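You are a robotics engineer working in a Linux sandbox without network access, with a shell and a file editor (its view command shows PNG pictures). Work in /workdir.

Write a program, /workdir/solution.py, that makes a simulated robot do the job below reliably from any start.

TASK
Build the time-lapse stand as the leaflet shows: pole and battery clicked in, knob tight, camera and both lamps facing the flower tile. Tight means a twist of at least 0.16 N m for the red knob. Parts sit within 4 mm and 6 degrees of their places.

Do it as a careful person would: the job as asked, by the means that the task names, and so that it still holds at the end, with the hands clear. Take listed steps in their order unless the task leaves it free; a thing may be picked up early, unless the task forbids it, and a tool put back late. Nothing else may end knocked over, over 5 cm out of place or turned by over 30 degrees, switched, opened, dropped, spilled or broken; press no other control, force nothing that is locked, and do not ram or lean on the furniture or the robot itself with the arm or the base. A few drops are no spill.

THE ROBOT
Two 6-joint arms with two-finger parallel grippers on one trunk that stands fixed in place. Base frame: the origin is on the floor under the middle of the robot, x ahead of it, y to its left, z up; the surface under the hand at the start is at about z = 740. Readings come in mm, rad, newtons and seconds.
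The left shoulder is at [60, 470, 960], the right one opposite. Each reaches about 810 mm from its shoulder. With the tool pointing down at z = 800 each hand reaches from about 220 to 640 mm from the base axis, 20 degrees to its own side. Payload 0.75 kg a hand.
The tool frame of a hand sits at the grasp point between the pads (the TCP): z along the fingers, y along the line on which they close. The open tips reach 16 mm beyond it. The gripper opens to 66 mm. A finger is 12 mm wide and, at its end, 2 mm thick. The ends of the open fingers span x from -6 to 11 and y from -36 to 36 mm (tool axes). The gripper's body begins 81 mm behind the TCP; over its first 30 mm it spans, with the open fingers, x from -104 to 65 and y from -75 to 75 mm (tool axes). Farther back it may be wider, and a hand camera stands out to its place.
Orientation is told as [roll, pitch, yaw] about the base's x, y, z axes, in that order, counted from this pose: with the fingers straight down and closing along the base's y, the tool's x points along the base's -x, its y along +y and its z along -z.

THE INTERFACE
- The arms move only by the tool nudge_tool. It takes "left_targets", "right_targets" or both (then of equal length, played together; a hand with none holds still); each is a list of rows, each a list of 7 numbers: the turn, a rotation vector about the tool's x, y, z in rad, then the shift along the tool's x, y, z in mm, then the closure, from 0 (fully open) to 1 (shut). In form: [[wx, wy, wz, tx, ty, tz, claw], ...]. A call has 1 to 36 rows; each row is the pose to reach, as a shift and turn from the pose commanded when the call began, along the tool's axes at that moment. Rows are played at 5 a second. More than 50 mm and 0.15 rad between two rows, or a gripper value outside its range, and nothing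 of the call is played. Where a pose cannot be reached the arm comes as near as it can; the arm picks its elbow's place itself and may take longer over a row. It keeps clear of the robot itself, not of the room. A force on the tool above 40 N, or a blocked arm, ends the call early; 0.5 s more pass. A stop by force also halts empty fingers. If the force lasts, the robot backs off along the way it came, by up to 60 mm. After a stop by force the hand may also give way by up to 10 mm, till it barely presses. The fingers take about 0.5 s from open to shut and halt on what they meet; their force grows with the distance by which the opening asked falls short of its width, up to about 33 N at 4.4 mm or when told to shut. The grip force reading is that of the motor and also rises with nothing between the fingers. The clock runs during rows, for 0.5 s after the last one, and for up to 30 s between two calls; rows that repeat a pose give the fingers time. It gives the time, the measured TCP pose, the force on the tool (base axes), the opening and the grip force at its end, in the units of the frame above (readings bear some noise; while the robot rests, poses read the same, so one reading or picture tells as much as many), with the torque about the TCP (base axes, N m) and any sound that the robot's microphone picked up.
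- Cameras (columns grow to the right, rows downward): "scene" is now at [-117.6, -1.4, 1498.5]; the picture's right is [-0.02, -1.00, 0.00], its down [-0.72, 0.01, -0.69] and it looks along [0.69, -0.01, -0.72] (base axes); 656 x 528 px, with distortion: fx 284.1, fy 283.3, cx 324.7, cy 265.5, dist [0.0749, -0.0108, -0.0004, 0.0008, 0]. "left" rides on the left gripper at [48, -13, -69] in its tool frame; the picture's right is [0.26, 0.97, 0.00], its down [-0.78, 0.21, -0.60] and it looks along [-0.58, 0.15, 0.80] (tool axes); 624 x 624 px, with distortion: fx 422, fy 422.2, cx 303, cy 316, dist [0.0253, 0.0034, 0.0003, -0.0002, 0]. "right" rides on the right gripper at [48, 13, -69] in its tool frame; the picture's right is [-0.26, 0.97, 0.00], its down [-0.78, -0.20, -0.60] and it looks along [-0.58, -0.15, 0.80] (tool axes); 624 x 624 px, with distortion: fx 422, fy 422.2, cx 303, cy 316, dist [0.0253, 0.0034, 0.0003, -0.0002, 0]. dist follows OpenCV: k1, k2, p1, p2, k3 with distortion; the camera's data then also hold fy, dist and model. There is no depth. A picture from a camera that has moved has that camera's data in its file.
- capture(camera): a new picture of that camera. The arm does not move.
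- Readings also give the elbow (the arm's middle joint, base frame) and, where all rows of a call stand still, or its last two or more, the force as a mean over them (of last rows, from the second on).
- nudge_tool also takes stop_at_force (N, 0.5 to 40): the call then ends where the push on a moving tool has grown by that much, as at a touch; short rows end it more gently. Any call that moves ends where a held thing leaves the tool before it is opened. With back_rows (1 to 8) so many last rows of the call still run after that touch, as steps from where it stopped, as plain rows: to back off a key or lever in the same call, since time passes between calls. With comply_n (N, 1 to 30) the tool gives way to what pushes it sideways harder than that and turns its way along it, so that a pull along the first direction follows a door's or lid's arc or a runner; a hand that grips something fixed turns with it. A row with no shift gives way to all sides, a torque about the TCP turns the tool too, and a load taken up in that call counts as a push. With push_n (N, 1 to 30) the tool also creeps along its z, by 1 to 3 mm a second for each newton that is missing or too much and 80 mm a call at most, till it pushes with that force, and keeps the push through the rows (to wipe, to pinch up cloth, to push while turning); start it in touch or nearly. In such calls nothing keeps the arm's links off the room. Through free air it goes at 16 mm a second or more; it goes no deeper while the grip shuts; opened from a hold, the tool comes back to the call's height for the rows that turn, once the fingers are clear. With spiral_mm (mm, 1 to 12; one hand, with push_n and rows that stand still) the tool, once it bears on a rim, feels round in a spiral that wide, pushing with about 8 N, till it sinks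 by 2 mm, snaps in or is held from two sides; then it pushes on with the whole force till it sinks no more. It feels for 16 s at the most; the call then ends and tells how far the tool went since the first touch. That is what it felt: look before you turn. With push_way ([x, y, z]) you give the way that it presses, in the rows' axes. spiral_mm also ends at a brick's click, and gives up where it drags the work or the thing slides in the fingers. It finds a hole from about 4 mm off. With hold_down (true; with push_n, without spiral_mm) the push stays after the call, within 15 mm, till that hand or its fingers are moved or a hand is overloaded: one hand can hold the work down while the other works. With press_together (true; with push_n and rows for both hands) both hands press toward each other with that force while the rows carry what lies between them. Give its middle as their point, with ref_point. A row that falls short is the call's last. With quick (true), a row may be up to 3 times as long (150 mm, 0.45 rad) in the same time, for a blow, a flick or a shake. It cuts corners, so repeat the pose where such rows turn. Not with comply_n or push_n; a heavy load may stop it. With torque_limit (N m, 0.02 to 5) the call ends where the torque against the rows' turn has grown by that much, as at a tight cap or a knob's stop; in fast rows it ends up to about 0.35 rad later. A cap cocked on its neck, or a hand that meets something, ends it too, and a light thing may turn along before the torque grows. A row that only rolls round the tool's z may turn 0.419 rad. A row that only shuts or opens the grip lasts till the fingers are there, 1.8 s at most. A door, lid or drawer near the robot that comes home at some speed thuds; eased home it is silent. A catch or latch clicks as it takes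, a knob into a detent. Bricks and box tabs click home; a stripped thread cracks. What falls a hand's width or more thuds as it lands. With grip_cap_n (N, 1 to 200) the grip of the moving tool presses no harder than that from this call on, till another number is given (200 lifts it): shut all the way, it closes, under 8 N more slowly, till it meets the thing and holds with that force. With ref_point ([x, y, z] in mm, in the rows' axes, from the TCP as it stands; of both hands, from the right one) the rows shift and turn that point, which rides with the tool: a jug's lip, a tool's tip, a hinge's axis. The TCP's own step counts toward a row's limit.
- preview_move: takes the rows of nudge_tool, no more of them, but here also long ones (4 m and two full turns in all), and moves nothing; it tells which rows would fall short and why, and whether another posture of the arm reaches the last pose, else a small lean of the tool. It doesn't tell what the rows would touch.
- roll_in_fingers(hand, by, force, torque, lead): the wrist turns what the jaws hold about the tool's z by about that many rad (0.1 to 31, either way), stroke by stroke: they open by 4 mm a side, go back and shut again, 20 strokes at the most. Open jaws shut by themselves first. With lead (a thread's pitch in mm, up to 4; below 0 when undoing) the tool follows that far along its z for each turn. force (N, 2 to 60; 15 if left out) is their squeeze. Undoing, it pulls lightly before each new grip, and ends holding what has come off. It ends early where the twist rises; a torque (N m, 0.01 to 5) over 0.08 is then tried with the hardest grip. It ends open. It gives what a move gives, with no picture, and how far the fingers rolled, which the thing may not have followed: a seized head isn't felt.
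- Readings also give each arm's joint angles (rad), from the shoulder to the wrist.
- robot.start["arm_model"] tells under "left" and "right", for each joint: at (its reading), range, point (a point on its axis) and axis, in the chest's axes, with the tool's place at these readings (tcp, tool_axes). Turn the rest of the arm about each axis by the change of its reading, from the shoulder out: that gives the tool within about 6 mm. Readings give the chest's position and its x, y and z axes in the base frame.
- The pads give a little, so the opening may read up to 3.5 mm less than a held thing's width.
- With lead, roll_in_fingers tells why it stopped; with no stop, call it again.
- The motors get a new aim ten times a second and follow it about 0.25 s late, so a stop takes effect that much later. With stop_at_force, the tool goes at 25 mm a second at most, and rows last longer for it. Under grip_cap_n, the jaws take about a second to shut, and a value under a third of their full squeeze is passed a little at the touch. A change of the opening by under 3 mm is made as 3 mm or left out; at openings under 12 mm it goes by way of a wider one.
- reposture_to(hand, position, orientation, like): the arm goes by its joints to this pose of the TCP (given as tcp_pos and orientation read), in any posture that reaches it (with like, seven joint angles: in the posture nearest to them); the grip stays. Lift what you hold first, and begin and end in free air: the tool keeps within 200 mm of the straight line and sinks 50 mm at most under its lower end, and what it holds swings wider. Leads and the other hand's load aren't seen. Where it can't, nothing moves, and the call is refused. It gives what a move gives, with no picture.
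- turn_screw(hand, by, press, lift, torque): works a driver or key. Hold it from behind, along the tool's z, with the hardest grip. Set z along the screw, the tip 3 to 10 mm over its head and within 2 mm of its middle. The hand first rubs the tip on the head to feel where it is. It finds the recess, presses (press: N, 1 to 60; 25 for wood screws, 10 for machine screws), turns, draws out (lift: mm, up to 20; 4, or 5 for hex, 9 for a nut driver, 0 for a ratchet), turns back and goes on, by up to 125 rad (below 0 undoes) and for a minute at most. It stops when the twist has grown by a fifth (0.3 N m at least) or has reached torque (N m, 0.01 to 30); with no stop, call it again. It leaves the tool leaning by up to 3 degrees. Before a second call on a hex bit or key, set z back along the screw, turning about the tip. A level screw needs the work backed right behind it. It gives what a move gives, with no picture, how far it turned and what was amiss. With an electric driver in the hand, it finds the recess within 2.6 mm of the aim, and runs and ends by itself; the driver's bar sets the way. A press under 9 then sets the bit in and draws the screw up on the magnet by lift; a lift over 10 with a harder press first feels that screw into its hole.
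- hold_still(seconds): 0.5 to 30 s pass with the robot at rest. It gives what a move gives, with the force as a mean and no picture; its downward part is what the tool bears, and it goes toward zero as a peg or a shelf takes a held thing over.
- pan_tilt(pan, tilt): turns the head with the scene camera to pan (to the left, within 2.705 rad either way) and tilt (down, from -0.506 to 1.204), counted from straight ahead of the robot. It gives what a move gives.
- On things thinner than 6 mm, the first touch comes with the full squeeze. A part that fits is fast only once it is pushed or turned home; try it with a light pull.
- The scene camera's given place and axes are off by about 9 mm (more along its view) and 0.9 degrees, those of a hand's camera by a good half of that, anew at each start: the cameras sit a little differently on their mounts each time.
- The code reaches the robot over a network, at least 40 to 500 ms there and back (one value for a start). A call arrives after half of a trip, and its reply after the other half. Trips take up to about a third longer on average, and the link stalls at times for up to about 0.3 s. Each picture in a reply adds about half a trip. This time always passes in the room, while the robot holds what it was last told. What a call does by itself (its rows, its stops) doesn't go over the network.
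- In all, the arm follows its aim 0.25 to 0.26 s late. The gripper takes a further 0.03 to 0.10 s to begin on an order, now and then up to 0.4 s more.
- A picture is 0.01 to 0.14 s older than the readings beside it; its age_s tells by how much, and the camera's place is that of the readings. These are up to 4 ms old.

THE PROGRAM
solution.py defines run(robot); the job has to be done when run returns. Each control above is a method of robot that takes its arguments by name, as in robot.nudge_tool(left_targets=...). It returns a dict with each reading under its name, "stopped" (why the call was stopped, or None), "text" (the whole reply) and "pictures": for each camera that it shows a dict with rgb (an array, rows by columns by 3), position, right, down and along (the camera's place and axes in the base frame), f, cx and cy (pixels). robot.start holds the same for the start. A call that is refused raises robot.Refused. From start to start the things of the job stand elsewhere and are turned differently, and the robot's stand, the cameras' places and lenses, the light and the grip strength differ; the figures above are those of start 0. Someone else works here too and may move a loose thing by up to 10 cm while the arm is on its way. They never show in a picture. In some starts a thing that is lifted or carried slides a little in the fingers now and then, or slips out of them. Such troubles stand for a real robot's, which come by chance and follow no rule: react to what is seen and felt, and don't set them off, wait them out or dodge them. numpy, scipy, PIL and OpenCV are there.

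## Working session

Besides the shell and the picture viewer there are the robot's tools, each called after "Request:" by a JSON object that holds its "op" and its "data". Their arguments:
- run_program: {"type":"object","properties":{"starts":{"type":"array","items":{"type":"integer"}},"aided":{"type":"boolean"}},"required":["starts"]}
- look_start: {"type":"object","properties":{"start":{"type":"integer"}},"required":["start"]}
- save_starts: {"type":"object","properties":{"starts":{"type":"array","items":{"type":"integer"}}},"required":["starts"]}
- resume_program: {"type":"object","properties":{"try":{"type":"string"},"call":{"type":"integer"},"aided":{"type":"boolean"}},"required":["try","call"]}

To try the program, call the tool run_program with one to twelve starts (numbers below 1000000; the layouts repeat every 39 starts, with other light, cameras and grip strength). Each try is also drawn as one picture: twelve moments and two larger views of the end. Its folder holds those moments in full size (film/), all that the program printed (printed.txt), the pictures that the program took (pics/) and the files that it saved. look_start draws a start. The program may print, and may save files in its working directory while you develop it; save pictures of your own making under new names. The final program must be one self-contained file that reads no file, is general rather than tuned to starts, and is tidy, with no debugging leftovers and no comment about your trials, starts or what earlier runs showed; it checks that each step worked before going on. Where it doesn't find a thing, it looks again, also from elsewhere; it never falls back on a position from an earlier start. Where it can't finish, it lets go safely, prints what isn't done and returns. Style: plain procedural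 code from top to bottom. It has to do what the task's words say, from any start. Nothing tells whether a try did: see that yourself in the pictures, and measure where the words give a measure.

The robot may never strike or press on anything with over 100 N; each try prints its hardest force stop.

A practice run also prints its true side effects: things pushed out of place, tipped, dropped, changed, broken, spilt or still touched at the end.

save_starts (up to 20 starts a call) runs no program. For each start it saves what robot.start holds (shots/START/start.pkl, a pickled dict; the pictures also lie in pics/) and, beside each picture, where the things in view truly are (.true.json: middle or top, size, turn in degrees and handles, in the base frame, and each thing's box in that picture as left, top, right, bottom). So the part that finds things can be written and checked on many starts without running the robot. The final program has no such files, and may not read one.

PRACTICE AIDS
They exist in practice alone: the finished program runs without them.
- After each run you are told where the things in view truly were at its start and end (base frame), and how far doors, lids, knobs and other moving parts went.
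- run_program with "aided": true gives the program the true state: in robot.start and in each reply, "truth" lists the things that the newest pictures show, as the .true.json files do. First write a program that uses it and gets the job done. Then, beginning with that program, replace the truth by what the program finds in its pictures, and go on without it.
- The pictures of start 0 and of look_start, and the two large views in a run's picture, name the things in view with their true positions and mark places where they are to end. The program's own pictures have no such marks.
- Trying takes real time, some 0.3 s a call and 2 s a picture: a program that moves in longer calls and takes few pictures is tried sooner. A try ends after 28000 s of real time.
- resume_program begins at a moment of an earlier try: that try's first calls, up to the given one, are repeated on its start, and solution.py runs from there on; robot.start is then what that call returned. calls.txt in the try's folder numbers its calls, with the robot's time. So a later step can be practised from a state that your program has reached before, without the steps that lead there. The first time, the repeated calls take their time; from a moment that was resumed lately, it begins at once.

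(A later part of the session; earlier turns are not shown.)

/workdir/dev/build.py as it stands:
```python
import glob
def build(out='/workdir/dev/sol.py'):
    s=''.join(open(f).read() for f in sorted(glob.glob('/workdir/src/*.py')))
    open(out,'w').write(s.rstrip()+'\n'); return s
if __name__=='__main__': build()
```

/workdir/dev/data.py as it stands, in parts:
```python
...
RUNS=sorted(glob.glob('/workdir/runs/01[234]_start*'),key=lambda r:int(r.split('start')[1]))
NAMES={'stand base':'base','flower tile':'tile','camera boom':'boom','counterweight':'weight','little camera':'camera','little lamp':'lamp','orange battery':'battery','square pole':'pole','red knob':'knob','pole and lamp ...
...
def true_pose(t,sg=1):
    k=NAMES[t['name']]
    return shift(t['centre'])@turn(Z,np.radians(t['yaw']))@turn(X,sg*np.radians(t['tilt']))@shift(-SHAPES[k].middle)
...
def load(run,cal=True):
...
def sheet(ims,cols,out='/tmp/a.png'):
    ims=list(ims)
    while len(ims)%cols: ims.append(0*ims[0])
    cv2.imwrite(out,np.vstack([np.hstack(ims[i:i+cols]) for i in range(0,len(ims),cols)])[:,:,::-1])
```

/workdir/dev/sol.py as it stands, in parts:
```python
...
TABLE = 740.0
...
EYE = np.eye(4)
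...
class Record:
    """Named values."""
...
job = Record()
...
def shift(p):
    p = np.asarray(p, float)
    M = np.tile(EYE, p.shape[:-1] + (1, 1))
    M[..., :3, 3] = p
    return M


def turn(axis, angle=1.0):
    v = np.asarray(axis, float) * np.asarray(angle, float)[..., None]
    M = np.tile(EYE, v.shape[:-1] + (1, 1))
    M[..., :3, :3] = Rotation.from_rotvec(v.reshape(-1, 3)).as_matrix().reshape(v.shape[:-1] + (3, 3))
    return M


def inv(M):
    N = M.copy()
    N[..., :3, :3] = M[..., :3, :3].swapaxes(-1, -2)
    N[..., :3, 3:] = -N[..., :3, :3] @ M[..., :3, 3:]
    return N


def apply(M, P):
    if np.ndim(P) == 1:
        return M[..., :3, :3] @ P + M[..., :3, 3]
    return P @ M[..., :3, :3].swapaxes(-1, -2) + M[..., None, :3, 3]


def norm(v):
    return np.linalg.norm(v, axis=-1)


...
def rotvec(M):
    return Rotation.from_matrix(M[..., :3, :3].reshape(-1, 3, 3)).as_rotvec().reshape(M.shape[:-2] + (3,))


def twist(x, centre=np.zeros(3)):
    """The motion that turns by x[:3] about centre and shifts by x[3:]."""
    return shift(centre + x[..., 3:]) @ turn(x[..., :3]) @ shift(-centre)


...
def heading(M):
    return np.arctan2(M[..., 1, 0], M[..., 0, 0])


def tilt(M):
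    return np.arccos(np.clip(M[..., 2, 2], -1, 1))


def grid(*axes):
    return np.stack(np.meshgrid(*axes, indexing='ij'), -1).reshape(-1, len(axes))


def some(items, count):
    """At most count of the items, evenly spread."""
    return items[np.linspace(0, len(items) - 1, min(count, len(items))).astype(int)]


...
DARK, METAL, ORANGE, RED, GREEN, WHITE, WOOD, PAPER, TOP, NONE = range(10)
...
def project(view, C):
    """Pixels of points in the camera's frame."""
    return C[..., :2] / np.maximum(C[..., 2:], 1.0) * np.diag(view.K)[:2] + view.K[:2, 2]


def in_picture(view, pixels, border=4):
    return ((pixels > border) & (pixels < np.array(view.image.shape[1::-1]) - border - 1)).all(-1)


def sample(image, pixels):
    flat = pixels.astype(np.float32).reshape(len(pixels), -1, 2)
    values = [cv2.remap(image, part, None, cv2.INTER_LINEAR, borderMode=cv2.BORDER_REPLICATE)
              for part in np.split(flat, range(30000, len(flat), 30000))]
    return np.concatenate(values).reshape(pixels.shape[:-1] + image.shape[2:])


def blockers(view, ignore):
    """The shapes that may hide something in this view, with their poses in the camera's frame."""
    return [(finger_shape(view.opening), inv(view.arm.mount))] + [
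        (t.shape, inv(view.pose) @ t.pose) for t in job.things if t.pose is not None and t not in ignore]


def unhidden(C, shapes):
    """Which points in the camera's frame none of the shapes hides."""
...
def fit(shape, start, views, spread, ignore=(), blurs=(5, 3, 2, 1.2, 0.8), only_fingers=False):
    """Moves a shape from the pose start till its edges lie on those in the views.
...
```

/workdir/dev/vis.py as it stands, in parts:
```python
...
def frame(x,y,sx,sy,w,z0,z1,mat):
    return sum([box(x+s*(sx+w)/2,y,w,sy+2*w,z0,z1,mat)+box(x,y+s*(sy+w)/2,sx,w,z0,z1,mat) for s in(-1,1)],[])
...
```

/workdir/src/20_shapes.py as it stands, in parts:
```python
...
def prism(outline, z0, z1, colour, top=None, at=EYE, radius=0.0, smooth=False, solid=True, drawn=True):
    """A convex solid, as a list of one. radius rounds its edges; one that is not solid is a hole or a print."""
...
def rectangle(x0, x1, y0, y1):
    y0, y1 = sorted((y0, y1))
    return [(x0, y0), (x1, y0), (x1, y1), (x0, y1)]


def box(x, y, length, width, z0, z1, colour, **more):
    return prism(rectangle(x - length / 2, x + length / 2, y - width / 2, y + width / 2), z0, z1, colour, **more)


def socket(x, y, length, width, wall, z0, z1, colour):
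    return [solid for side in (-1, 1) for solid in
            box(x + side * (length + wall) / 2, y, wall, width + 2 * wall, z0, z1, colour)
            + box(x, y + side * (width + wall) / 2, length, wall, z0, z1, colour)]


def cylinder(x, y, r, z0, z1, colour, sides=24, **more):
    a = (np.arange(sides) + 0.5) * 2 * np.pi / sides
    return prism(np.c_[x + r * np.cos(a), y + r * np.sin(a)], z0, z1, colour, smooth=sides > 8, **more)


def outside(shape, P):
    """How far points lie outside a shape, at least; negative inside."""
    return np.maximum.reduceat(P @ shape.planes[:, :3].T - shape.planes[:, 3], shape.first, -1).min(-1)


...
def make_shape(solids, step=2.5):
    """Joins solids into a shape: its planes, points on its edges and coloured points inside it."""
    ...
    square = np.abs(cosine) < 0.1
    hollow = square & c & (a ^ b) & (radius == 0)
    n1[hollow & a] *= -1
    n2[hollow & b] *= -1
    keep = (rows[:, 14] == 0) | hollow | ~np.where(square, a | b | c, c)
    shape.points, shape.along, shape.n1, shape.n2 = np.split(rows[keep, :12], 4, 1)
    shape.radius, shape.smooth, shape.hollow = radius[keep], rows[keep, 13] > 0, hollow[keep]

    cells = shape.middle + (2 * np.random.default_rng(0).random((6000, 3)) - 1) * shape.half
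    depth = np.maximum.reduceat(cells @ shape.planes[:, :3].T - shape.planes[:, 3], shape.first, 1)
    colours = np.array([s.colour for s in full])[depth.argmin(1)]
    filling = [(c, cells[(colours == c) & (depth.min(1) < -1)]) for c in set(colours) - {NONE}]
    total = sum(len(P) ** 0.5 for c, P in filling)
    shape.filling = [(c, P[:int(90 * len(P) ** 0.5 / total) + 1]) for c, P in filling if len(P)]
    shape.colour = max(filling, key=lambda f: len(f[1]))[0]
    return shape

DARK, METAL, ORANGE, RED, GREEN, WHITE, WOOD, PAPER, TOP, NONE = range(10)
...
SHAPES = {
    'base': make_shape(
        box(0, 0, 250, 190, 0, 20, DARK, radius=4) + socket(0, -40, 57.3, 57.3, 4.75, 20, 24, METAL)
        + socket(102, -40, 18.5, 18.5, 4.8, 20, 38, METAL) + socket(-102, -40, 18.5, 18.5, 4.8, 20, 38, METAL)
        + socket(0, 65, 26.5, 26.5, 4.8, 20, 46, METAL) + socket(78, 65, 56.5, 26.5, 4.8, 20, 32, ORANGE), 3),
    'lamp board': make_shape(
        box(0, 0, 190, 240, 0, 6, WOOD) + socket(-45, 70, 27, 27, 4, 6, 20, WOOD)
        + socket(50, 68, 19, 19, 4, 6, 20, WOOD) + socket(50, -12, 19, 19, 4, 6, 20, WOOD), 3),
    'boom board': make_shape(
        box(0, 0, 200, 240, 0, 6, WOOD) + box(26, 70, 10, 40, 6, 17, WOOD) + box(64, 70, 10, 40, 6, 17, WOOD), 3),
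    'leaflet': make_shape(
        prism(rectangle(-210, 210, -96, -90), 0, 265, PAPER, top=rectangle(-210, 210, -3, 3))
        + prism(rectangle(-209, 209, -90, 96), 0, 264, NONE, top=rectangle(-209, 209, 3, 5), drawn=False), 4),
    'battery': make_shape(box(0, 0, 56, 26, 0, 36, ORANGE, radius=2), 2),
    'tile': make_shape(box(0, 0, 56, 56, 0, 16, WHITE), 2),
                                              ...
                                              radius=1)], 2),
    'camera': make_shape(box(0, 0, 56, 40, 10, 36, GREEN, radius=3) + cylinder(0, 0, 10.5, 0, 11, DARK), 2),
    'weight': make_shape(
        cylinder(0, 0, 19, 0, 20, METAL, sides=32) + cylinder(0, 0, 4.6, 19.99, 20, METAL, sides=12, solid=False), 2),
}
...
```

View /tmp/a.png

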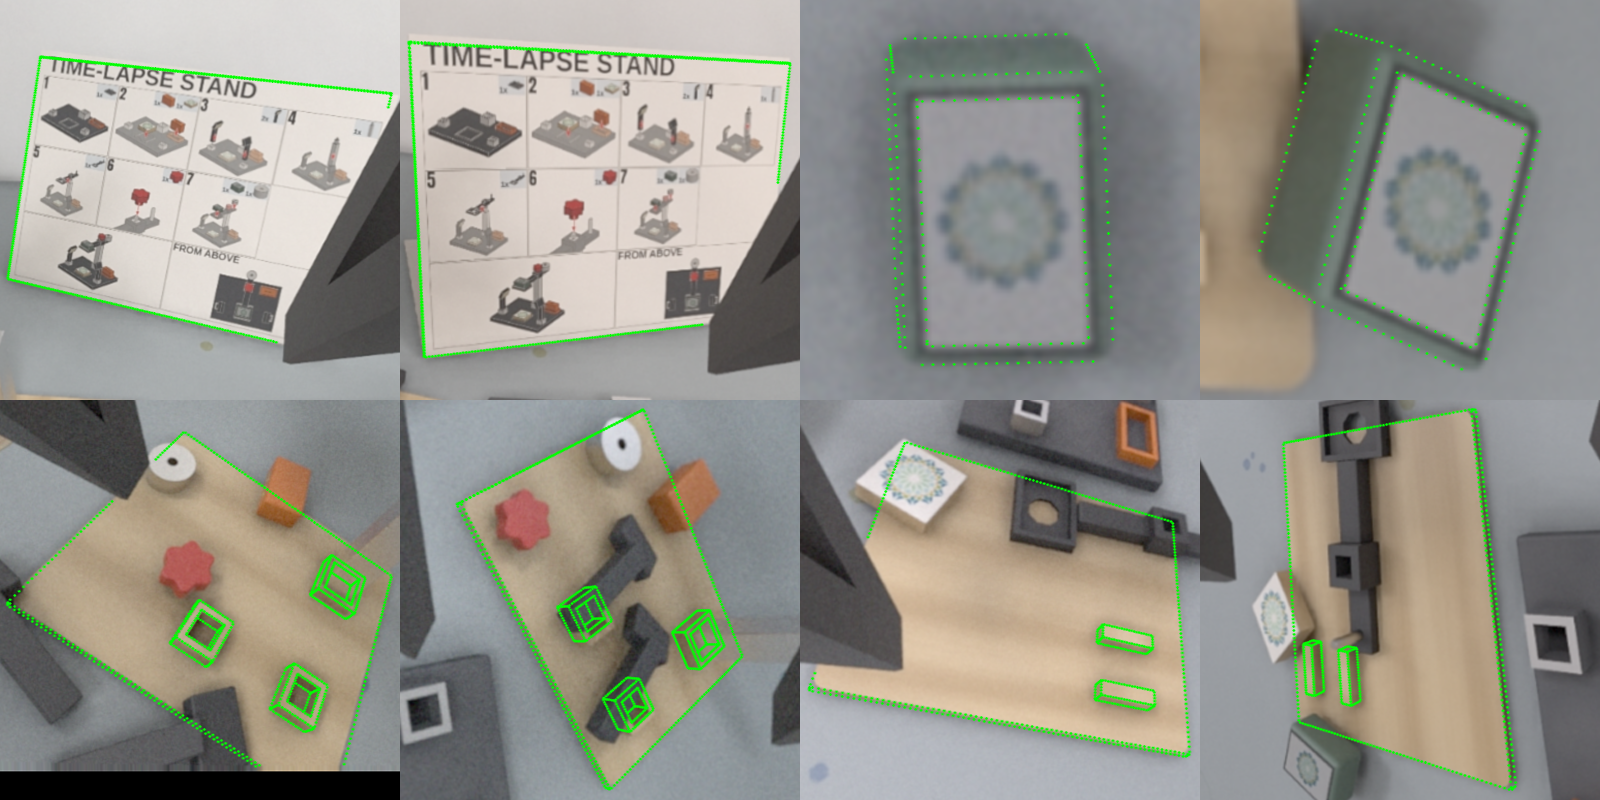

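```bash
cd /workdir; python - <<'E'
s=open('src/20_shapes.py').read()
a=s.index("    'lamp board'"); b=s.index("    'battery'")
s=s[:a]+"""    'lamp board': make_shape(
        box(0, 0, 190, 240, 0, 6, WOOD) + socket(-45, 70, 26.6, 26.6, 4.8, 6, 20, WOOD)
        + socket(50, 70, 18.6, 18.6, 4.8, 6, 20, WOOD) + socket(50, -10, 18.6, 18.6, 4.8, 6, 20, WOOD), 3),
    'boom board': make_shape(
        box(0, 0, 200, 240, 0, 6, WOOD) + box(30, 70, 10, 40, 6, 17, WOOD) + box(70, 70, 10, 40, 6, 17, WOOD), 3),
    'leaflet': make_shape(
        prism(rectangle(-211, 211, -96, -93), 0, 265, PAPER, top=rectangle(-211, 211, 54, 57))
        + prism(rectangle(-205, 205, -92, 96), 0, 262, NONE, top=rectangle(-205, 205, 57, 70), drawn=False), 4),
"""+s[b:]
s=s.replace("""    'camera': make_shape(box(0, 0, 56, 40, 10, 36, GREEN, radius=3) + cylinder(0, 0, 10.5, 0, 11, DARK), 2),""",
"""    'camera': make_shape(
        box(0, 0, 56, 40, 10, 36, GREEN, radius=3) + cylinder(0, 0, 10.5, 0, 11, DARK)
        + box(0, 0, 50, 34, 35, 36.8, NONE) + box(0, 0, 46, 30, 36.79, 36.8, NONE, solid=False), 2),""")
s=s.replace("cells = shape.middle + (2 * np.random.default_rng(0).random((6000, 3)) - 1) * shape.half","cells = shape.middle + (2 * np.random.default_rng(0).random((9000, 3)) - 1) * shape.half")
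open('src/20_shapes.py','w').write(s)
E
git mv 2>/dev/null; mv src/60_finding.py src/62_calibrate.py
cat > src/60_finding.py <<'E'
# ---------------------------------------------------------------- finding things by colour and shape

# Against the table's colour: log(red / green), log(blue / green), their spreads, least and most log brightness.
COLOURS = np.array([(0.05, 0.0, 0.11, 0.11, -5, -0.45), (0.07, -0.04, 0.04, 0.06, -0.45, 2),
                    (0.74, -0.72, 0.2, 0.35, -2, 2), (1.15, -0.1, 0.4, 0.2, -3, 2), (-0.17, -0.13, 0.07, 0.08, -2, 0.3),
                    (0.06, -0.07, 0.13, 0.13, 0.2, 2), (0.25, -0.34, 0.1, 0.14, -1.1, 1),
                    (0.08, -0.05, 0.045, 0.06, -0.1, 2), (0, 0, 0.04, 0.05, -0.6, 0.5)], np.float32)
CELL = 3.0
CORNER = np.array([150, -620, TABLE])
CELLS = (415, 230)
LEVELS = np.r_[0:48:4, 48:190:9]
# The ways in which a thing may lie, as turns from upright.
FLAT, TIPPED = [EYE], [turn(X, a * np.pi / 2) for a in (1, -1, 2)] + [turn(Y, np.pi / 2)]
RESTS = {
    'base': FLAT, 'lamp board': FLAT, 'boom board': FLAT, 'leaflet': FLAT,
    'battery': [EYE, turn(X, np.pi / 2), turn(Y, np.pi / 2)],
    'tile': [EYE, turn(X, np.pi / 2)],
    'lamp': [EYE, turn(X, 1.43), turn(X, -np.pi / 2), turn(Y, 1.4), turn(Y, -1.4)],
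    'pole': [EYE, turn(X, np.pi / 2)],
    'boom': [EYE, turn(X, 2.95), turn(Y, np.pi / 2), turn(Y, -np.pi / 2)],
    'knob': [EYE, turn(X, np.pi), turn(X, np.pi / 2), turn(X, 0.92)],
    'camera': [EYE, turn(X, np.pi), turn(X, np.pi / 2), turn(X, 0.6), turn(Y, 0.45), turn(Y, np.pi / 2)],
    'weight': [EYE, turn(X, np.pi / 2)],
}


def chroma(view):
    logs = np.log(cv2.blur(view.image, (3, 3)) + 2)
    return np.dstack([logs[..., 0] - logs[..., 1], logs[..., 2] - logs[..., 1], logs[..., 1]])


def learn_table_colour(arm, views):
    """The table's colour in this arm's camera: the commonest greyish colour on the table's plane."""
    P = np.c_[grid(np.arange(330, 620, 6), np.arange(-560, 560, 6)), [TABLE] * 49 * 187]
    seen = []
    for view in views:
        C = apply(inv(view.pose), P)
        pixels = project(view, C)
        seen.append(sample(chroma(view), pixels[in_picture(view, pixels) & unhidden(C, blockers(view, ())[:1])]))
    seen = np.concatenate(seen)
    seen = seen[norm(seen[:, :2] - [-0.05, 0.03]) < 0.16]
    arm.table_colour = np.median(seen[seen[:, 2] > np.percentile(seen[:, 2], 85) - 0.4], 0)


def colour_map(view, colour):
    """How much each pixel looks like the colour."""
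    if 'chroma' not in view.maps:
        c = chroma(view) - view.arm.table_colour
        table = c[..., 2][(norm(c[..., :2]) < 0.035) & (np.abs(c[..., 2]) < 0.45)]
        c[..., 2] -= np.median(table) if len(table) > 8000 else 0
        view.maps['chroma'] = c.astype(np.float16)
    c, (a, b, spread_a, spread_b, low, high) = view.maps['chroma'].astype(np.float32), COLOURS[colour]
    off = ((c[..., 0] - a) / spread_a) ** 2 + ((c[..., 1] - b) / spread_b) ** 2
    return np.clip(np.minimum(c[..., 2] - low, high - c[..., 2]) / 0.2 + 0.5, 0, 1) / (1 + off * off)


def silhouette(view, solids):
    """The pixels that solids cover, each given with its pose in the camera's frame."""
    mask = np.zeros(view.image.shape[:2], np.uint8)
    for solid, M in solids:
        C = apply(M, solid.rings.reshape(-1, 3))
        if C[:, 2].max() > 5:
            pixels = np.clip(project(view, np.c_[C[:, :2], np.maximum(C[:, 2], 5)]), -5000, 5000)
            cv2.fillConvexPoly(mask, cv2.convexHull(pixels.round().astype(np.int32)), 1)
    return cv2.dilate(mask, np.ones((5, 5), np.uint8))


def evidence(views, colour, ignore):
    """For each cell of the space over the table, how many of the views that see it show this colour there.

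    What a known thing of that colour explains counts against it.
    """
    sums = np.zeros((len(LEVELS), *CELLS, 2), np.float32)
    for view in views:
        shapes = blockers(view, ignore)
        clear = 1 - silhouette(view, [(s, shapes[0][1]) for s in shapes[0][0].solids])
        known = silhouette(view, [(s, M) for shape, M in shapes[1:] for s in shape.solids
                                  if s.colour == colour or colour == METAL and s.colour in (WHITE, PAPER)])
        both = np.dstack([colour_map(view, colour) * clear * (1 - known), clear * (1 - 0.6 * known)]).astype(np.float32)
        to_camera = inv(view.pose)[:3]
        for k, level in enumerate(LEVELS):
            H = view.K @ np.c_[to_camera[:, :2] * CELL, to_camera @ np.r_[CORNER + level * Z, 1]]
            layer = cv2.warpPerspective(both, H, CELLS[::-1], flags=cv2.INTER_LINEAR | cv2.WARP_INVERSE_MAP)
            layer[H[2, 0] * np.arange(CELLS[1]) + H[2, 1] * np.arange(CELLS[0])[:, None] + H[2, 2] < 40] = 0
            sums[k] += layer
    return sums[..., 0] / (sums[..., 1] + 0.25), sums[..., 1]


def look_up(volume, P):
    column, row = np.moveaxis(np.round((P[..., :2] - CORNER[:2]) / CELL).astype(int), -1, 0)
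    level = np.searchsorted((LEVELS[1:] + LEVELS[:-1]) / 2, P[..., 2] - TABLE)
    return volume[level, row.clip(0, CELLS[0] - 1), column.clip(0, CELLS[1] - 1)]


def surface_height(P, ignore=()):
    """The height of the table, board or base top under each point."""
    height = np.full(P.shape[:-1], TABLE)
    for thing in job.things:
        if thing.pose is not None and thing.name in ('base', 'lamp board', 'boom board') and thing not in ignore:
            inside = (np.abs(apply(inv(thing.pose), np.c_[P[..., :2], height]))[:, :2] < thing.shape.half[:2]).all(1)
            height[inside] = TABLE + (20 if thing.name == 'base' else 6)
    return height


def resting(shape, rest):
    """The pose of a shape that lies on z = 0 in this way, with its middle over the origin."""
    M = rest @ shift(-shape.middle)
    return shift(-apply(M, shape.corners)[:, 2].min() * Z) @ M


def surround(shape, M):
    """Points beside a shape at M, level with its inside."""
    P = apply(M, np.concatenate([P for _, P in shape.filling]))
    around = (P[:, None] + apply(turn(Z, np.arange(8) * np.pi / 4), 13 * X)).reshape(-1, 3)
    gap = np.min([outside(shape, apply(inv(M), around + up * Z)) for up in (-12, 0, 12)], 0)
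    return some(around[gap > 4], 50)


def colour_score(shape, volumes, M, ring):
    inside = sum(look_up(volumes[c], apply(M, P)).sum(-1) for c, P in shape.filling)
    inside = inside / sum(len(P) for _, P in shape.filling)
    return inside - 0.6 * look_up(volumes[shape.colour], apply(M, ring)).mean(-1)


def guesses(thing, volumes, near, reach):
    """The poses at which the thing's colours are best found, a few for each way of lying."""
    shape, size = thing.shape, norm(thing.shape.half[:2])
    step = np.clip(size / 11, 4, 12)
    places = grid(np.arange(220, 830, step), np.arange(-560, 560, step), [0])
    places = places[norm(places[:, :2] - near[:2]) < reach]
    places[:, 2] = surface_height(places, [thing])
    found = []
    for rest in RESTS[thing.name]:
        M = resting(shape, rest)
        ring = apply(inv(M), surround(shape, M))
        core = apply(M, dict(shape.filling)[shape.colour]).mean(0)
        level = look_up(volumes[shape.colour], places + core[2] * Z)
        spots = places[np.argsort(-level)[:min(700, (level > 0.25).sum())]]
        if not len(spots):
            continue
        angles = np.arange(0, 2 * np.pi, np.pi / 15)
        poses = (shift(spots)[:, None] @ turn(Z, angles) @ shift(-core * [1, 1, 0]) @ M).reshape(-1, 4, 4)
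        scores = np.concatenate([colour_score(shape, volumes, part, ring) for part in np.array_split(poses, 8)])
        for _ in range(4):
            best = poses[scores.argmax()]
            centre = apply(best, shape.middle)
            scores[(norm(apply(poses, shape.middle) - centre) < 0.4 * size)
                   & (np.abs(rotvec(poses @ inv(best))[:, 2]) < 0.7)] = -1
            for spread in (1.0, 0.5):
                steps = job.random.normal(size=(150, 6)) * [0, 0, 0.1, step, step, 2] * spread
                tries = twist(steps, centre) @ best
                values = colour_score(shape, volumes, tries, ring)
                best = tries[values.argmax()]
            found.append((values.max(), best, ring))
    return sorted(found, key=lambda g: -g[0])


def best_views(thing, M, views, count):
    """The views that show the most of a thing at M from the nearest."""
    P = apply(M, some(thing.shape.points, 40))

    def worth(view):
        C = apply(inv(view.pose), P)
        seen = in_picture(view, project(view, C)) & (C[:, 2] > 20) & unhidden(C, blockers(view, [thing]))
        return seen.mean() ** 2 / norm(C).mean()
    return sorted(views, key=worth, reverse=True)[:count]


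def search(thing, views, near=np.zeros(3), reach=2000):
    """Looks for a thing in the views. Gives the best fit, with its quality between 0 and 1, or None."""
    volumes = {c: evidence(views, c, [thing])[0] for c, _ in thing.shape.filling}
    spread = [0.25] * 3 + [8] * 3 if len(RESTS[thing.name]) > 1 else [0.004, 0.004, 0.15, 12, 12, 1]
    candidates = guesses(thing, volumes, near, reach)
    fits = []
    for value, M, ring in candidates[:12]:
        if value > 0.45 * candidates[0][0]:
            result = fit(thing.shape, M, best_views(thing, M, views, 4), spread, [thing], (7, 5, 3, 2, 1.2, 1))
            result.colour = max(0.0, colour_score(thing.shape, volumes, result.pose, ring))
            sunk = TABLE - apply(result.pose, thing.shape.corners)[:, 2].min()
            result.quality = result.score * (result.colour / candidates[0][0]) ** 0.5 * (0.7 if sunk > 7 else 1)
            fits.append(result)
    return max(fits, key=lambda f: f.quality, default=None)


E
cat > dev/findall.py <<'E'
from data import *
import time
SYM={'battery':[turn(a,np.pi) for a in (X,Y,Z)],'tile':[turn(Z,k*np.pi/2) for k in range(4)],'pole':[turn(Z,k*np.pi/2) for k in range(4)],'knob':[turn(Z,k*np.pi/3) for k in range(6)],'camera':[turn(Z,np.pi)]}
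def err(name,M,T,G):
    best=(999,0,0)
    for t in T:
        if NAMES[t['name']]==name:
            d=norm(apply(M,SHAPES[name].middle)-apply(G,np.array(t['centre'])))
            a=np.degrees(tilt(M)); 
            if name in('battery',): a=min(a,180-a)
            if d<best[0]: best=(d,a-t['tilt'],0 if name in('weight','knob','tile','pole') else (np.degrees(heading(M))-t['yaw']+(90 if name in SYM else 180))%(180 if name in SYM else 360)-(90 if name in SYM else 180))
    return best
if __name__=='__main__':
  for run in eval('RUNS[%s]'%sys.argv[1]):
    t0=time.time(); V,T,c=load(run); G=c['base']@inv(true_pose([t for t in T if t['name']=='stand base'][0]))
    for a in job.arms: learn_table_colour(a,[v for v in V if v.arm is a and v.tag in('rest','middle')])
    out=run[-7:]; res=[]
    for name in ['base','lamp board','boom board','leaflet','battery','knob','tile','camera','boom','pole','lamp','lamp','weight']:
        t=Record(name=name,shape=SHAPES[name],pose=None); job.things.append(t)
        side='right' if name in('boom board','tile','camera','boom') else 'left'
        vs=[v for v in V if v.tag in('middle','side','far','near','leaflet') and (v.arm.name==side or name in('base','leaflet'))]
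        near=np.array([470,300 if side=='left' else -280,0]) if 'board' in name else np.zeros(3)
        f=search(t,vs,near,220 if 'board' in name else 2000)
        if f is None: out+=' | %s NONE'%name; continue
        t.pose=f.pose; e=err(name,f.pose,T,G); res.append((name,f.pose,f.score,f.colour,e))
        if (e[0]>7 or abs(e[1])>8 or abs(e[2])>8) and not(e[0]==999 and name in('leaflet','lamp board')) or f.score<.55: out+=' | %s s%.2f c%.2f e%.0f %.0f %.0f'%(name,f.score,f.colour,*e)
    print(out,'%.0fs'%(time.time()-t0),flush=True); pickle.dump(res,open(run+'/found.pkl','wb'))
E
cd dev; export OMP_NUM_THREADS=1 OPENBLAS_NUM_THREADS=1; python findall.py 0:12:2 > /tmp/c0.txt 2>&1 & sleep 2; python findall.py 1:12:2 > /tmp/c1.txt 2>&1; wait; cat /tmp/c0.txt /tmp/c1.txt
```

```text
_start0 | base s0.25 c0.47 e49 0 96 | leaflet s0.36 c0.36 e16 0 6 | camera s0.54 c0.32 e13 23 0 | pole s0.46 c0.28 e420 95 0 24s
_start3 | base s0.31 c0.32 e59 1 89 | lamp board s0.40 c0.66 e18 0 0 | leaflet s0.72 c0.27 e38 0 170 | battery s0.97 c0.75 e8 -1 0 | tile s0.68 c0.68 e435 29 0 | camera s0.77 c0.30 e7 175 0 | pole s0.53 c0.54 e334 91 0 | lamp s0.32 c0.40 e316 86 13 | weight s0.47 c0.53 e306 83 0 23s
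_start7 | base s0.34 c0.23 e52 0 91 | tile s0.91 c0.68 e443 45 0 | pole s0.73 c0.23 e268 86 0 21s
_start9 | base s0.32 c0.55 e10 0 179 | lamp board s0.34 c0.67 e28 0 -180 | leaflet s0.47 c0.41 e3 0 6 | pole s0.44 c0.18 e666 94 0 22s
start11 | base s0.30 c0.31 e52 0 91 | lamp board s0.42 c0.69 e22 0 -0 | boom board s0.67 c0.78 e2 0 180 | leaflet s0.38 c0.36 e56 0 -142 | tile s0.43 c0.62 e405 7 0 | pole s0.36 c0.48 e233 93 0 | weight s0.50 c0.58 e301 70 0 24s
start13 | battery s0.98 c0.62 e7 2 0 | pole s0.47 c0.49 e254 106 0 | lamp s0.97 c0.57 e341 7 21 24s
_start1 | base s0.28 c0.47 e42 0 -89 | lamp board s0.27 c0.57 e34 1 -88 | leaflet s0.38 c0.37 e28 0 20 | tile s0.72 c0.61 e330 8 0 | camera s0.46 c0.18 e23 32 34 | pole s0.46 c0.41 e257 5 0 23s
_start5 | base s0.34 c0.50 e16 0 180 | lamp board s0.36 c0.62 e39 0 180 | leaflet s0.33 c0.43 e12 0 16 | tile s0.85 c0.67 e8 2 0 | pole s0.57 c0.41 e581 17 0 | weight s0.56 c0.58 e484 116 0 22s
_start8 | base s0.40 c0.47 e5 1 -180 | boom board s0.66 c0.73 e1 0 -179 | tile s0.61 c0.71 e506 54 0 | pole s0.25 c0.38 e170 1 0 | weight s0.68 c0.26 e336 108 0 21s
start10 | tile s0.64 c0.63 e418 32 0 | pole s0.33 c0.21 e180 90 0 23s
start12 | leaflet s0.33 c0.34 e42 0 23 | tile s0.76 c0.62 e477 23 0 | pole s0.45 c0.41 e438 102 0 25s
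start15 | base s0.33 c0.34 e60 0 91 | lamp board s0.44 c0.72 e12 0 0 | leaflet s0.36 c0.39 e25 0 21 | tile s0.70 c0.67 e464 16 0 | pole s0.37 c0.38 e158 6 0 | lamp s0.27 c0.54 e265 80 29 25s
```

```bash
cd /workdir/dev; cat > /tmp/e.py <<'E'
import sys; sys.path.insert(0,'/workdir/dev')
from data import *
run=RUNS[int(sys.argv[1])]
V,T,c=load(run)
for a in job.arms: learn_table_colour(a,[v for v in V if v.arm is a and v.tag in('rest','middle')]); print(a.table_colour)
vs=[v for v in V if v.tag in('middle','side','far','near','leaflet')]
ims=[]
for col,k in [(DARK,3),(WOOD,1),(METAL,6),(GREEN,6),(WHITE,5),(PAPER,12),(TOP,0),(METAL,20)]:
    e=evidence(vs,col,[])[0][k]; ims.append(np.dstack([(255*e.T[::-1,::-1]).astype(np.uint8)]*3))
sheet(ims,3)
E
python /tmp/e.py 0
```

```text
[-0.04  0.01  4.62]
[-0.03  0.06  4.55]
```

View /tmp/a.png

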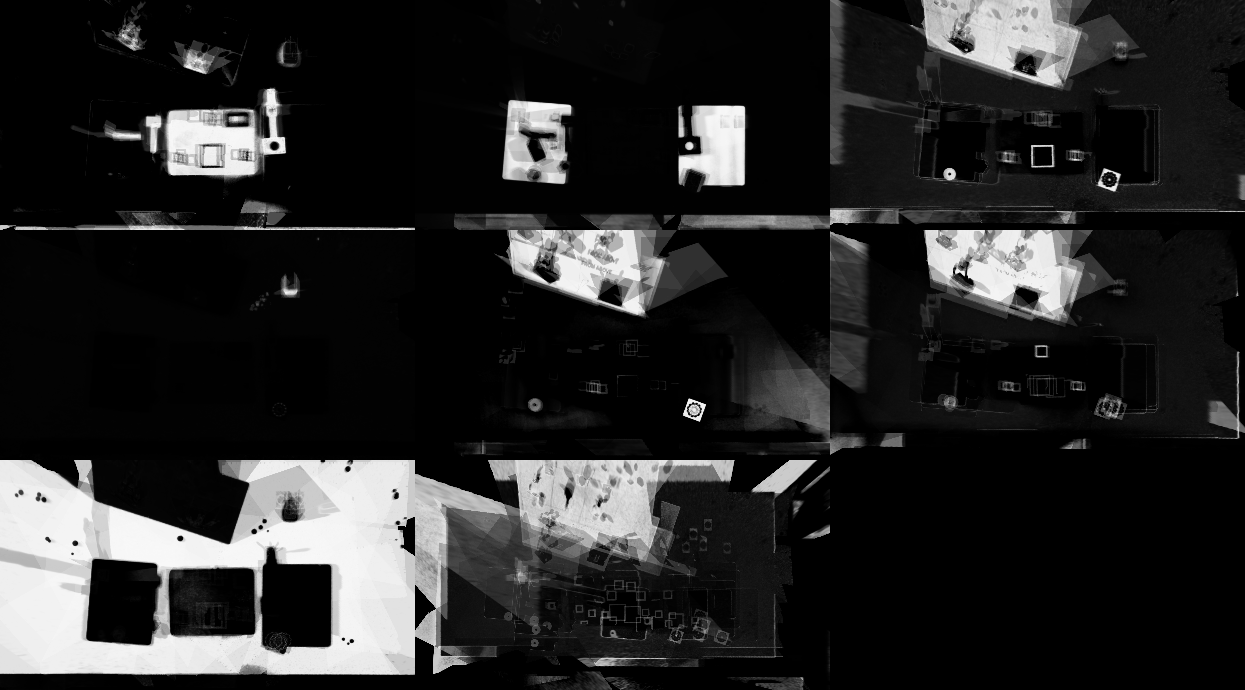

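```bash
cd /workdir; ls; wc -l src/*.py dev/*.py; cat src/10_geometry.py src/20_shapes.py
```

```text
dev
pics
runs
shots
solution.py
src
start0
   103 src/10_geometry.py
   149 src/20_shapes.py
   149 src/30_arms.py
   143 src/40_paths.py
   206 src/50_vision.py
   184 src/60_finding.py
    50 src/62_calibrate.py
    14 dev/armerr.py
    37 dev/armfit.py
     5 dev/build.py
    17 dev/calall.py
    23 dev/calib.py
    16 dev/colstat.py
    48 dev/data.py
    55 dev/ex.py
    27 dev/findall.py
    15 dev/fitbase.py
    19 dev/fitfing.py
    45 dev/fitfing2.py
    51 dev/fitfing3.py
    39 dev/fitparts.py
    47 dev/kin.py
    15 dev/lm.py
    43 dev/mods.py
    19 dev/mont.py
    13 dev/plot.py
   982 dev/sol.py
    39 dev/tune.py
   180 dev/vis.py
  2733 total
"""Builds the time-lapse stand in the order of the leaflet.

The hand cameras find each thing by its colour and measure it by fitting the edges of a shape model.
A planner chooses arms, grasps and, where one grasp will not do, places to put a part down in between.
Lengths are in mm and angles in rad. A pose is a 4 x 4 matrix.
"""
import cv2
import numpy as np
from scipy.optimize import least_squares
from scipy.spatial.transform import Rotation

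TABLE = 740.0
X, Y, Z = np.eye(3)
EYE = np.eye(4)


class Trouble(Exception):
    """A step that could not be carried out."""


class Record:
    """Named values."""

    def __init__(self, **values):
        vars(self).update(values)


job = Record()


# ---------------------------------------------------------------- geometry

def shift(p):
    p = np.asarray(p, float)
    M = np.tile(EYE, p.shape[:-1] + (1, 1))
    M[..., :3, 3] = p
    return M


def turn(axis, angle=1.0):
    v = np.asarray(axis, float) * np.asarray(angle, float)[..., None]
    M = np.tile(EYE, v.shape[:-1] + (1, 1))
    M[..., :3, :3] = Rotation.from_rotvec(v.reshape(-1, 3)).as_matrix().reshape(v.shape[:-1] + (3, 3))
    return M


def inv(M):
    N = M.copy()
    N[..., :3, :3] = M[..., :3, :3].swapaxes(-1, -2)
    N[..., :3, 3:] = -N[..., :3, :3] @ M[..., :3, 3:]
    return N


def apply(M, P):
    if np.ndim(P) == 1:
        return M[..., :3, :3] @ P + M[..., :3, 3]
    return P @ M[..., :3, :3].swapaxes(-1, -2) + M[..., None, :3, 3]


def norm(v):
    return np.linalg.norm(v, axis=-1)


def unit(v):
    return v / np.maximum(norm(v), 1e-9)[..., None]


def rotvec(M):
    return Rotation.from_matrix(M[..., :3, :3].reshape(-1, 3, 3)).as_rotvec().reshape(M.shape[:-2] + (3,))


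def twist(x, centre=np.zeros(3)):
    """The motion that turns by x[:3] about centre and shifts by x[3:]."""
    return shift(centre + x[..., 3:]) @ turn(x[..., :3]) @ shift(-centre)


def untwist(M, centre=np.zeros(3)):
    return np.concatenate([rotvec(M), apply(M, centre) - centre], -1)


def between(A, B, count):
    """Poses on the straight way from A to B, without A."""
    x = untwist(B @ inv(A), A[:3, 3])
    return twist(np.linspace(0, 1, count + 1)[1:, None] * x, A[:3, 3]) @ A


def heading(M):
    return np.arctan2(M[..., 1, 0], M[..., 0, 0])


def tilt(M):
    return np.arccos(np.clip(M[..., 2, 2], -1, 1))


def grid(*axes):
    return np.stack(np.meshgrid(*axes, indexing='ij'), -1).reshape(-1, len(axes))


def some(items, count):
    """At most count of the items, evenly spread."""
    return items[np.linspace(0, len(items) - 1, min(count, len(items))).astype(int)]


# ---------------------------------------------------------------- shape models

def prism(outline, z0, z1, colour, top=None, at=EYE, radius=0.0, smooth=False, solid=True, drawn=True):
    """A convex solid, as a list of one. radius rounds its edges; one that is not solid is a hole or a print."""
    rings = apply(at, np.array([np.c_[outline, [z0] * len(outline)],
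                                np.c_[outline if top is None else top, [z1] * len(outline)]], float))
    sides = unit(np.cross(np.roll(rings[0], -1, 0) - rings[0], rings[1] - rings[0]))
    normals = np.r_[sides, [-at[:3, 2], at[:3, 2]]]
    planes = np.c_[normals, (normals * np.r_[rings[0], rings[:, 0]]).sum(1)]
    return [Record(rings=rings, planes=planes, colour=colour, radius=radius, smooth=smooth, solid=solid,
                            drawn=drawn)]


def rectangle(x0, x1, y0, y1):
    y0, y1 = sorted((y0, y1))
    return [(x0, y0), (x1, y0), (x1, y1), (x0, y1)]


def box(x, y, length, width, z0, z1, colour, **more):
    return prism(rectangle(x - length / 2, x + length / 2, y - width / 2, y + width / 2), z0, z1, colour, **more)


def socket(x, y, length, width, wall, z0, z1, colour):
    return [solid for side in (-1, 1) for solid in
            box(x + side * (length + wall) / 2, y, wall, width + 2 * wall, z0, z1, colour)
            + box(x, y + side * (width + wall) / 2, length, wall, z0, z1, colour)]


def cylinder(x, y, r, z0, z1, colour, sides=24, **more):
    a = (np.arange(sides) + 0.5) * 2 * np.pi / sides
    return prism(np.c_[x + r * np.cos(a), y + r * np.sin(a)], z0, z1, colour, smooth=sides > 8, **more)


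def outside(shape, P):
    """How far points lie outside a shape, at least; negative inside."""
    return np.maximum.reduceat(P @ shape.planes[:, :3].T - shape.planes[:, 3], shape.first, -1).min(-1)


def hidden(shape, eye, P, pad=0.0):
    """Whether the shape stands between the eye and each point."""
    towards = (P - eye) @ shape.planes[:, :3].T
    t = (shape.planes[:, 3] + pad - shape.planes[:, :3] @ eye) / np.where(np.abs(towards) < 1e-9, 1e-9, towards)
    enters = np.maximum.reduceat(np.where(towards < 0, t, 0), shape.first, 1)
    leaves = np.minimum.reduceat(np.where(towards >= 0, t, 1), shape.first, 1)
    return (np.maximum(enters, 0) < np.minimum(leaves, 1)).any(1)


def edge_points(solid, step):
    """Rows of point, direction, both face normals, rounding, smoothness and solidity along a solid's edges."""
    N = solid.planes[:, :3]
    k = len(N) - 2
    core = solid.rings - solid.radius * np.array(
        [[np.linalg.solve(N[[(j - 1) % k, j, k + end]], np.ones(3)) for j in range(k)] for end in (0, 1)])
    rows = []
    for j in range(k):
        for a, b, n1, n2, smooth in ((core[0, j], core[0, (j + 1) % k], N[j], N[k], False),
                                     (core[1, j], core[1, (j + 1) % k], N[j], N[k + 1], False),
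                                     (core[0, j], core[1, j], N[(j - 1) % k], N[j], solid.smooth)):
            length = norm(b - a)
            count = round(length / step / (1 if length < 80 else 1.6)) or int(solid.smooth and not smooth)
            rows += [np.r_[a + (i + 0.5) / count * (b - a), (b - a) / length, n1 if solid.solid else -n1, n2,
                           solid.radius, smooth, solid.solid] for i in range(count)]
    return rows


def make_shape(solids, step=2.5):
    """Joins solids into a shape: its planes, points on its edges and coloured points inside it."""
    full = [s for s in solids if s.solid]
    shape = Record(solids=full, planes=np.vstack([s.planes for s in full]),
                   first=np.cumsum([0] + [len(s.planes) for s in full[:-1]]),
                   corners=np.vstack([s.rings.reshape(-1, 3) for s in full]))
    shape.middle = (shape.corners.min(0) + shape.corners.max(0)) / 2
    shape.half = shape.corners.max(0) - shape.middle

    rows = np.array([row for s in solids if s.drawn for row in edge_points(s, step)])
    n1, n2, radius = rows[:, 6:9], rows[:, 9:12], rows[:, 12]
    cosine = (n1 * n2).sum(1)
    sharp = rows[:, :3] + (radius / (1 + cosine))[:, None] * (n1 + n2)
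    a, b, c = [outside(shape, sharp + 0.12 * (u * n1 + v * n2)) < 0 for u, v in ((1, -1), (-1, 1), (1, 1))]
    square = np.abs(cosine) < 0.1
    hollow = square & c & (a ^ b) & (radius == 0)
    n1[hollow & a] *= -1
    n2[hollow & b] *= -1
    keep = (rows[:, 14] == 0) | hollow | ~np.where(square, a | b | c, c)
    shape.points, shape.along, shape.n1, shape.n2 = np.split(rows[keep, :12], 4, 1)
    shape.radius, shape.smooth, shape.hollow = radius[keep], rows[keep, 13] > 0, hollow[keep]

    cells = shape.middle + (2 * np.random.default_rng(0).random((9000, 3)) - 1) * shape.half
    depth = np.maximum.reduceat(cells @ shape.planes[:, :3].T - shape.planes[:, 3], shape.first, 1)
    colours = np.array([s.colour for s in full])[depth.argmin(1)]
    filling = [(c, cells[(colours == c) & (depth.min(1) < -1)]) for c in set(colours) - {NONE}]
    total = sum(len(P) ** 0.5 for c, P in filling)
    shape.filling = [(c, P[:int(90 * len(P) ** 0.5 / total) + 1]) for c, P in filling if len(P)]
    shape.colour = max(filling, key=lambda f: len(f[1]))[0]
    return shape


DARK, METAL, ORANGE, RED, GREEN, WHITE, WOOD, PAPER, TOP, NONE = range(10)
LAMP_HEAD = shift([0, -9.5, 91]) @ turn(X, 0.44)
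LOBES = np.arange(6) * np.pi / 3
SHAPES = {
    'base': make_shape(
        box(0, 0, 250, 190, 0, 20, DARK, radius=4) + socket(0, -40, 57.3, 57.3, 4.75, 20, 24, METAL)
        + socket(102, -40, 18.5, 18.5, 4.8, 20, 38, METAL) + socket(-102, -40, 18.5, 18.5, 4.8, 20, 38, METAL)
        + socket(0, 65, 26.5, 26.5, 4.8, 20, 46, METAL) + socket(78, 65, 56.5, 26.5, 4.8, 20, 32, ORANGE), 3),
    'lamp board': make_shape(
        box(0, 0, 190, 240, 0, 6, WOOD) + socket(-45, 70, 26.6, 26.6, 4.8, 6, 20, WOOD)
        + socket(50, 70, 18.6, 18.6, 4.8, 6, 20, WOOD) + socket(50, -10, 18.6, 18.6, 4.8, 6, 20, WOOD), 3),
    'boom board': make_shape(
        box(0, 0, 200, 240, 0, 6, WOOD) + box(30, 70, 10, 40, 6, 17, WOOD) + box(70, 70, 10, 40, 6, 17, WOOD), 3),
    'leaflet': make_shape(
        prism(rectangle(-211, 211, -96, -93), 0, 265, PAPER, top=rectangle(-211, 211, 54, 57))
        + prism(rectangle(-205, 205, -92, 96), 0, 262, NONE, top=rectangle(-205, 205, 57, 70), drawn=False), 4),
    'battery': make_shape(box(0, 0, 56, 26, 0, 36, ORANGE, radius=2), 2),
    'tile': make_shape(box(0, 0, 56, 56, 0, 16, WHITE), 2),
    'lamp': make_shape(
        box(0, 0, 18, 18, 0, 82.3, DARK, radius=1.2) + box(0, 0, 44, 13.7, -16, 16, DARK, radius=2, at=LAMP_HEAD)),
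    'pole': make_shape(
        box(0, 0, 26, 26, 0, 140, METAL, radius=0.8) + box(0, 0, 16, 16, 137, 163.5, METAL, radius=0.8)
        + cylinder(0, 0, 3.6, 162, 174, METAL, sides=12)),
    'boom': make_shape(
        socket(0, 0, 16.7, 16.7, 7.7, 0, 24, DARK) + prism(rectangle(-11, 11, -81, -9.5), 0, 16, DARK, radius=1)
        + prism(rectangle(-11, 11, 9.5, 66), 0, 9.7, DARK, radius=1) + socket(0, -105, 56.9, 40.9, 4.8, 0, 12, DARK)
        + box(0, -105, 56.9, 40.9, 0, 4.3, DARK) + cylinder(0, -105, 13.4, 4.29, 4.3, DARK, sides=8, solid=False)
        + cylinder(0, 52, 4, 9, 38, METAL, sides=12)),
    'knob': make_shape(
        cylinder(0, 0, 9.3, 0, 12, RED, sides=16) + cylinder(0, 0, 15.8, 11.3, 24.7, RED, radius=1)
        + [s for a in LOBES for s in cylinder(13.7 * np.cos(a), 13.7 * np.sin(a), 5.8, 11.3, 24.7, RED, sides=12,
                                              radius=1)], 2),
    'camera': make_shape(
        box(0, 0, 56, 40, 10, 36, GREEN, radius=3) + cylinder(0, 0, 10.5, 0, 11, DARK)
        + box(0, 0, 50, 34, 35, 36.8, NONE) + box(0, 0, 46, 30, 36.79, 36.8, NONE, solid=False), 2),
    'weight': make_shape(
        cylinder(0, 0, 19, 0, 20, METAL, sides=32) + cylinder(0, 0, 4.6, 19.99, 20, METAL, sides=12, solid=False), 2),
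}
FINGER_SHAPES = {}


def finger_shape(opening):
    """Both fingers in the tool's frame."""
    half = round(opening * 2) / 4
    if half not in FINGER_SHAPES:
        FINGER_SHAPES[half] = make_shape([solid for s in (1, -1) for solid in prism(
            rectangle(-22.8, 22.2, s * (half + 5.9), s * (half + 29.9)), -48.6, 15.8, DARK,
            top=rectangle(-0.5, 9.5, s * half, s * (half + 1.6))) + prism(
            rectangle(-26, 27, s * (half + 6), s * (half + 33)), -64, -44, DARK, drawn=False)], 1.5)
    return FINGER_SHAPES[half]
```

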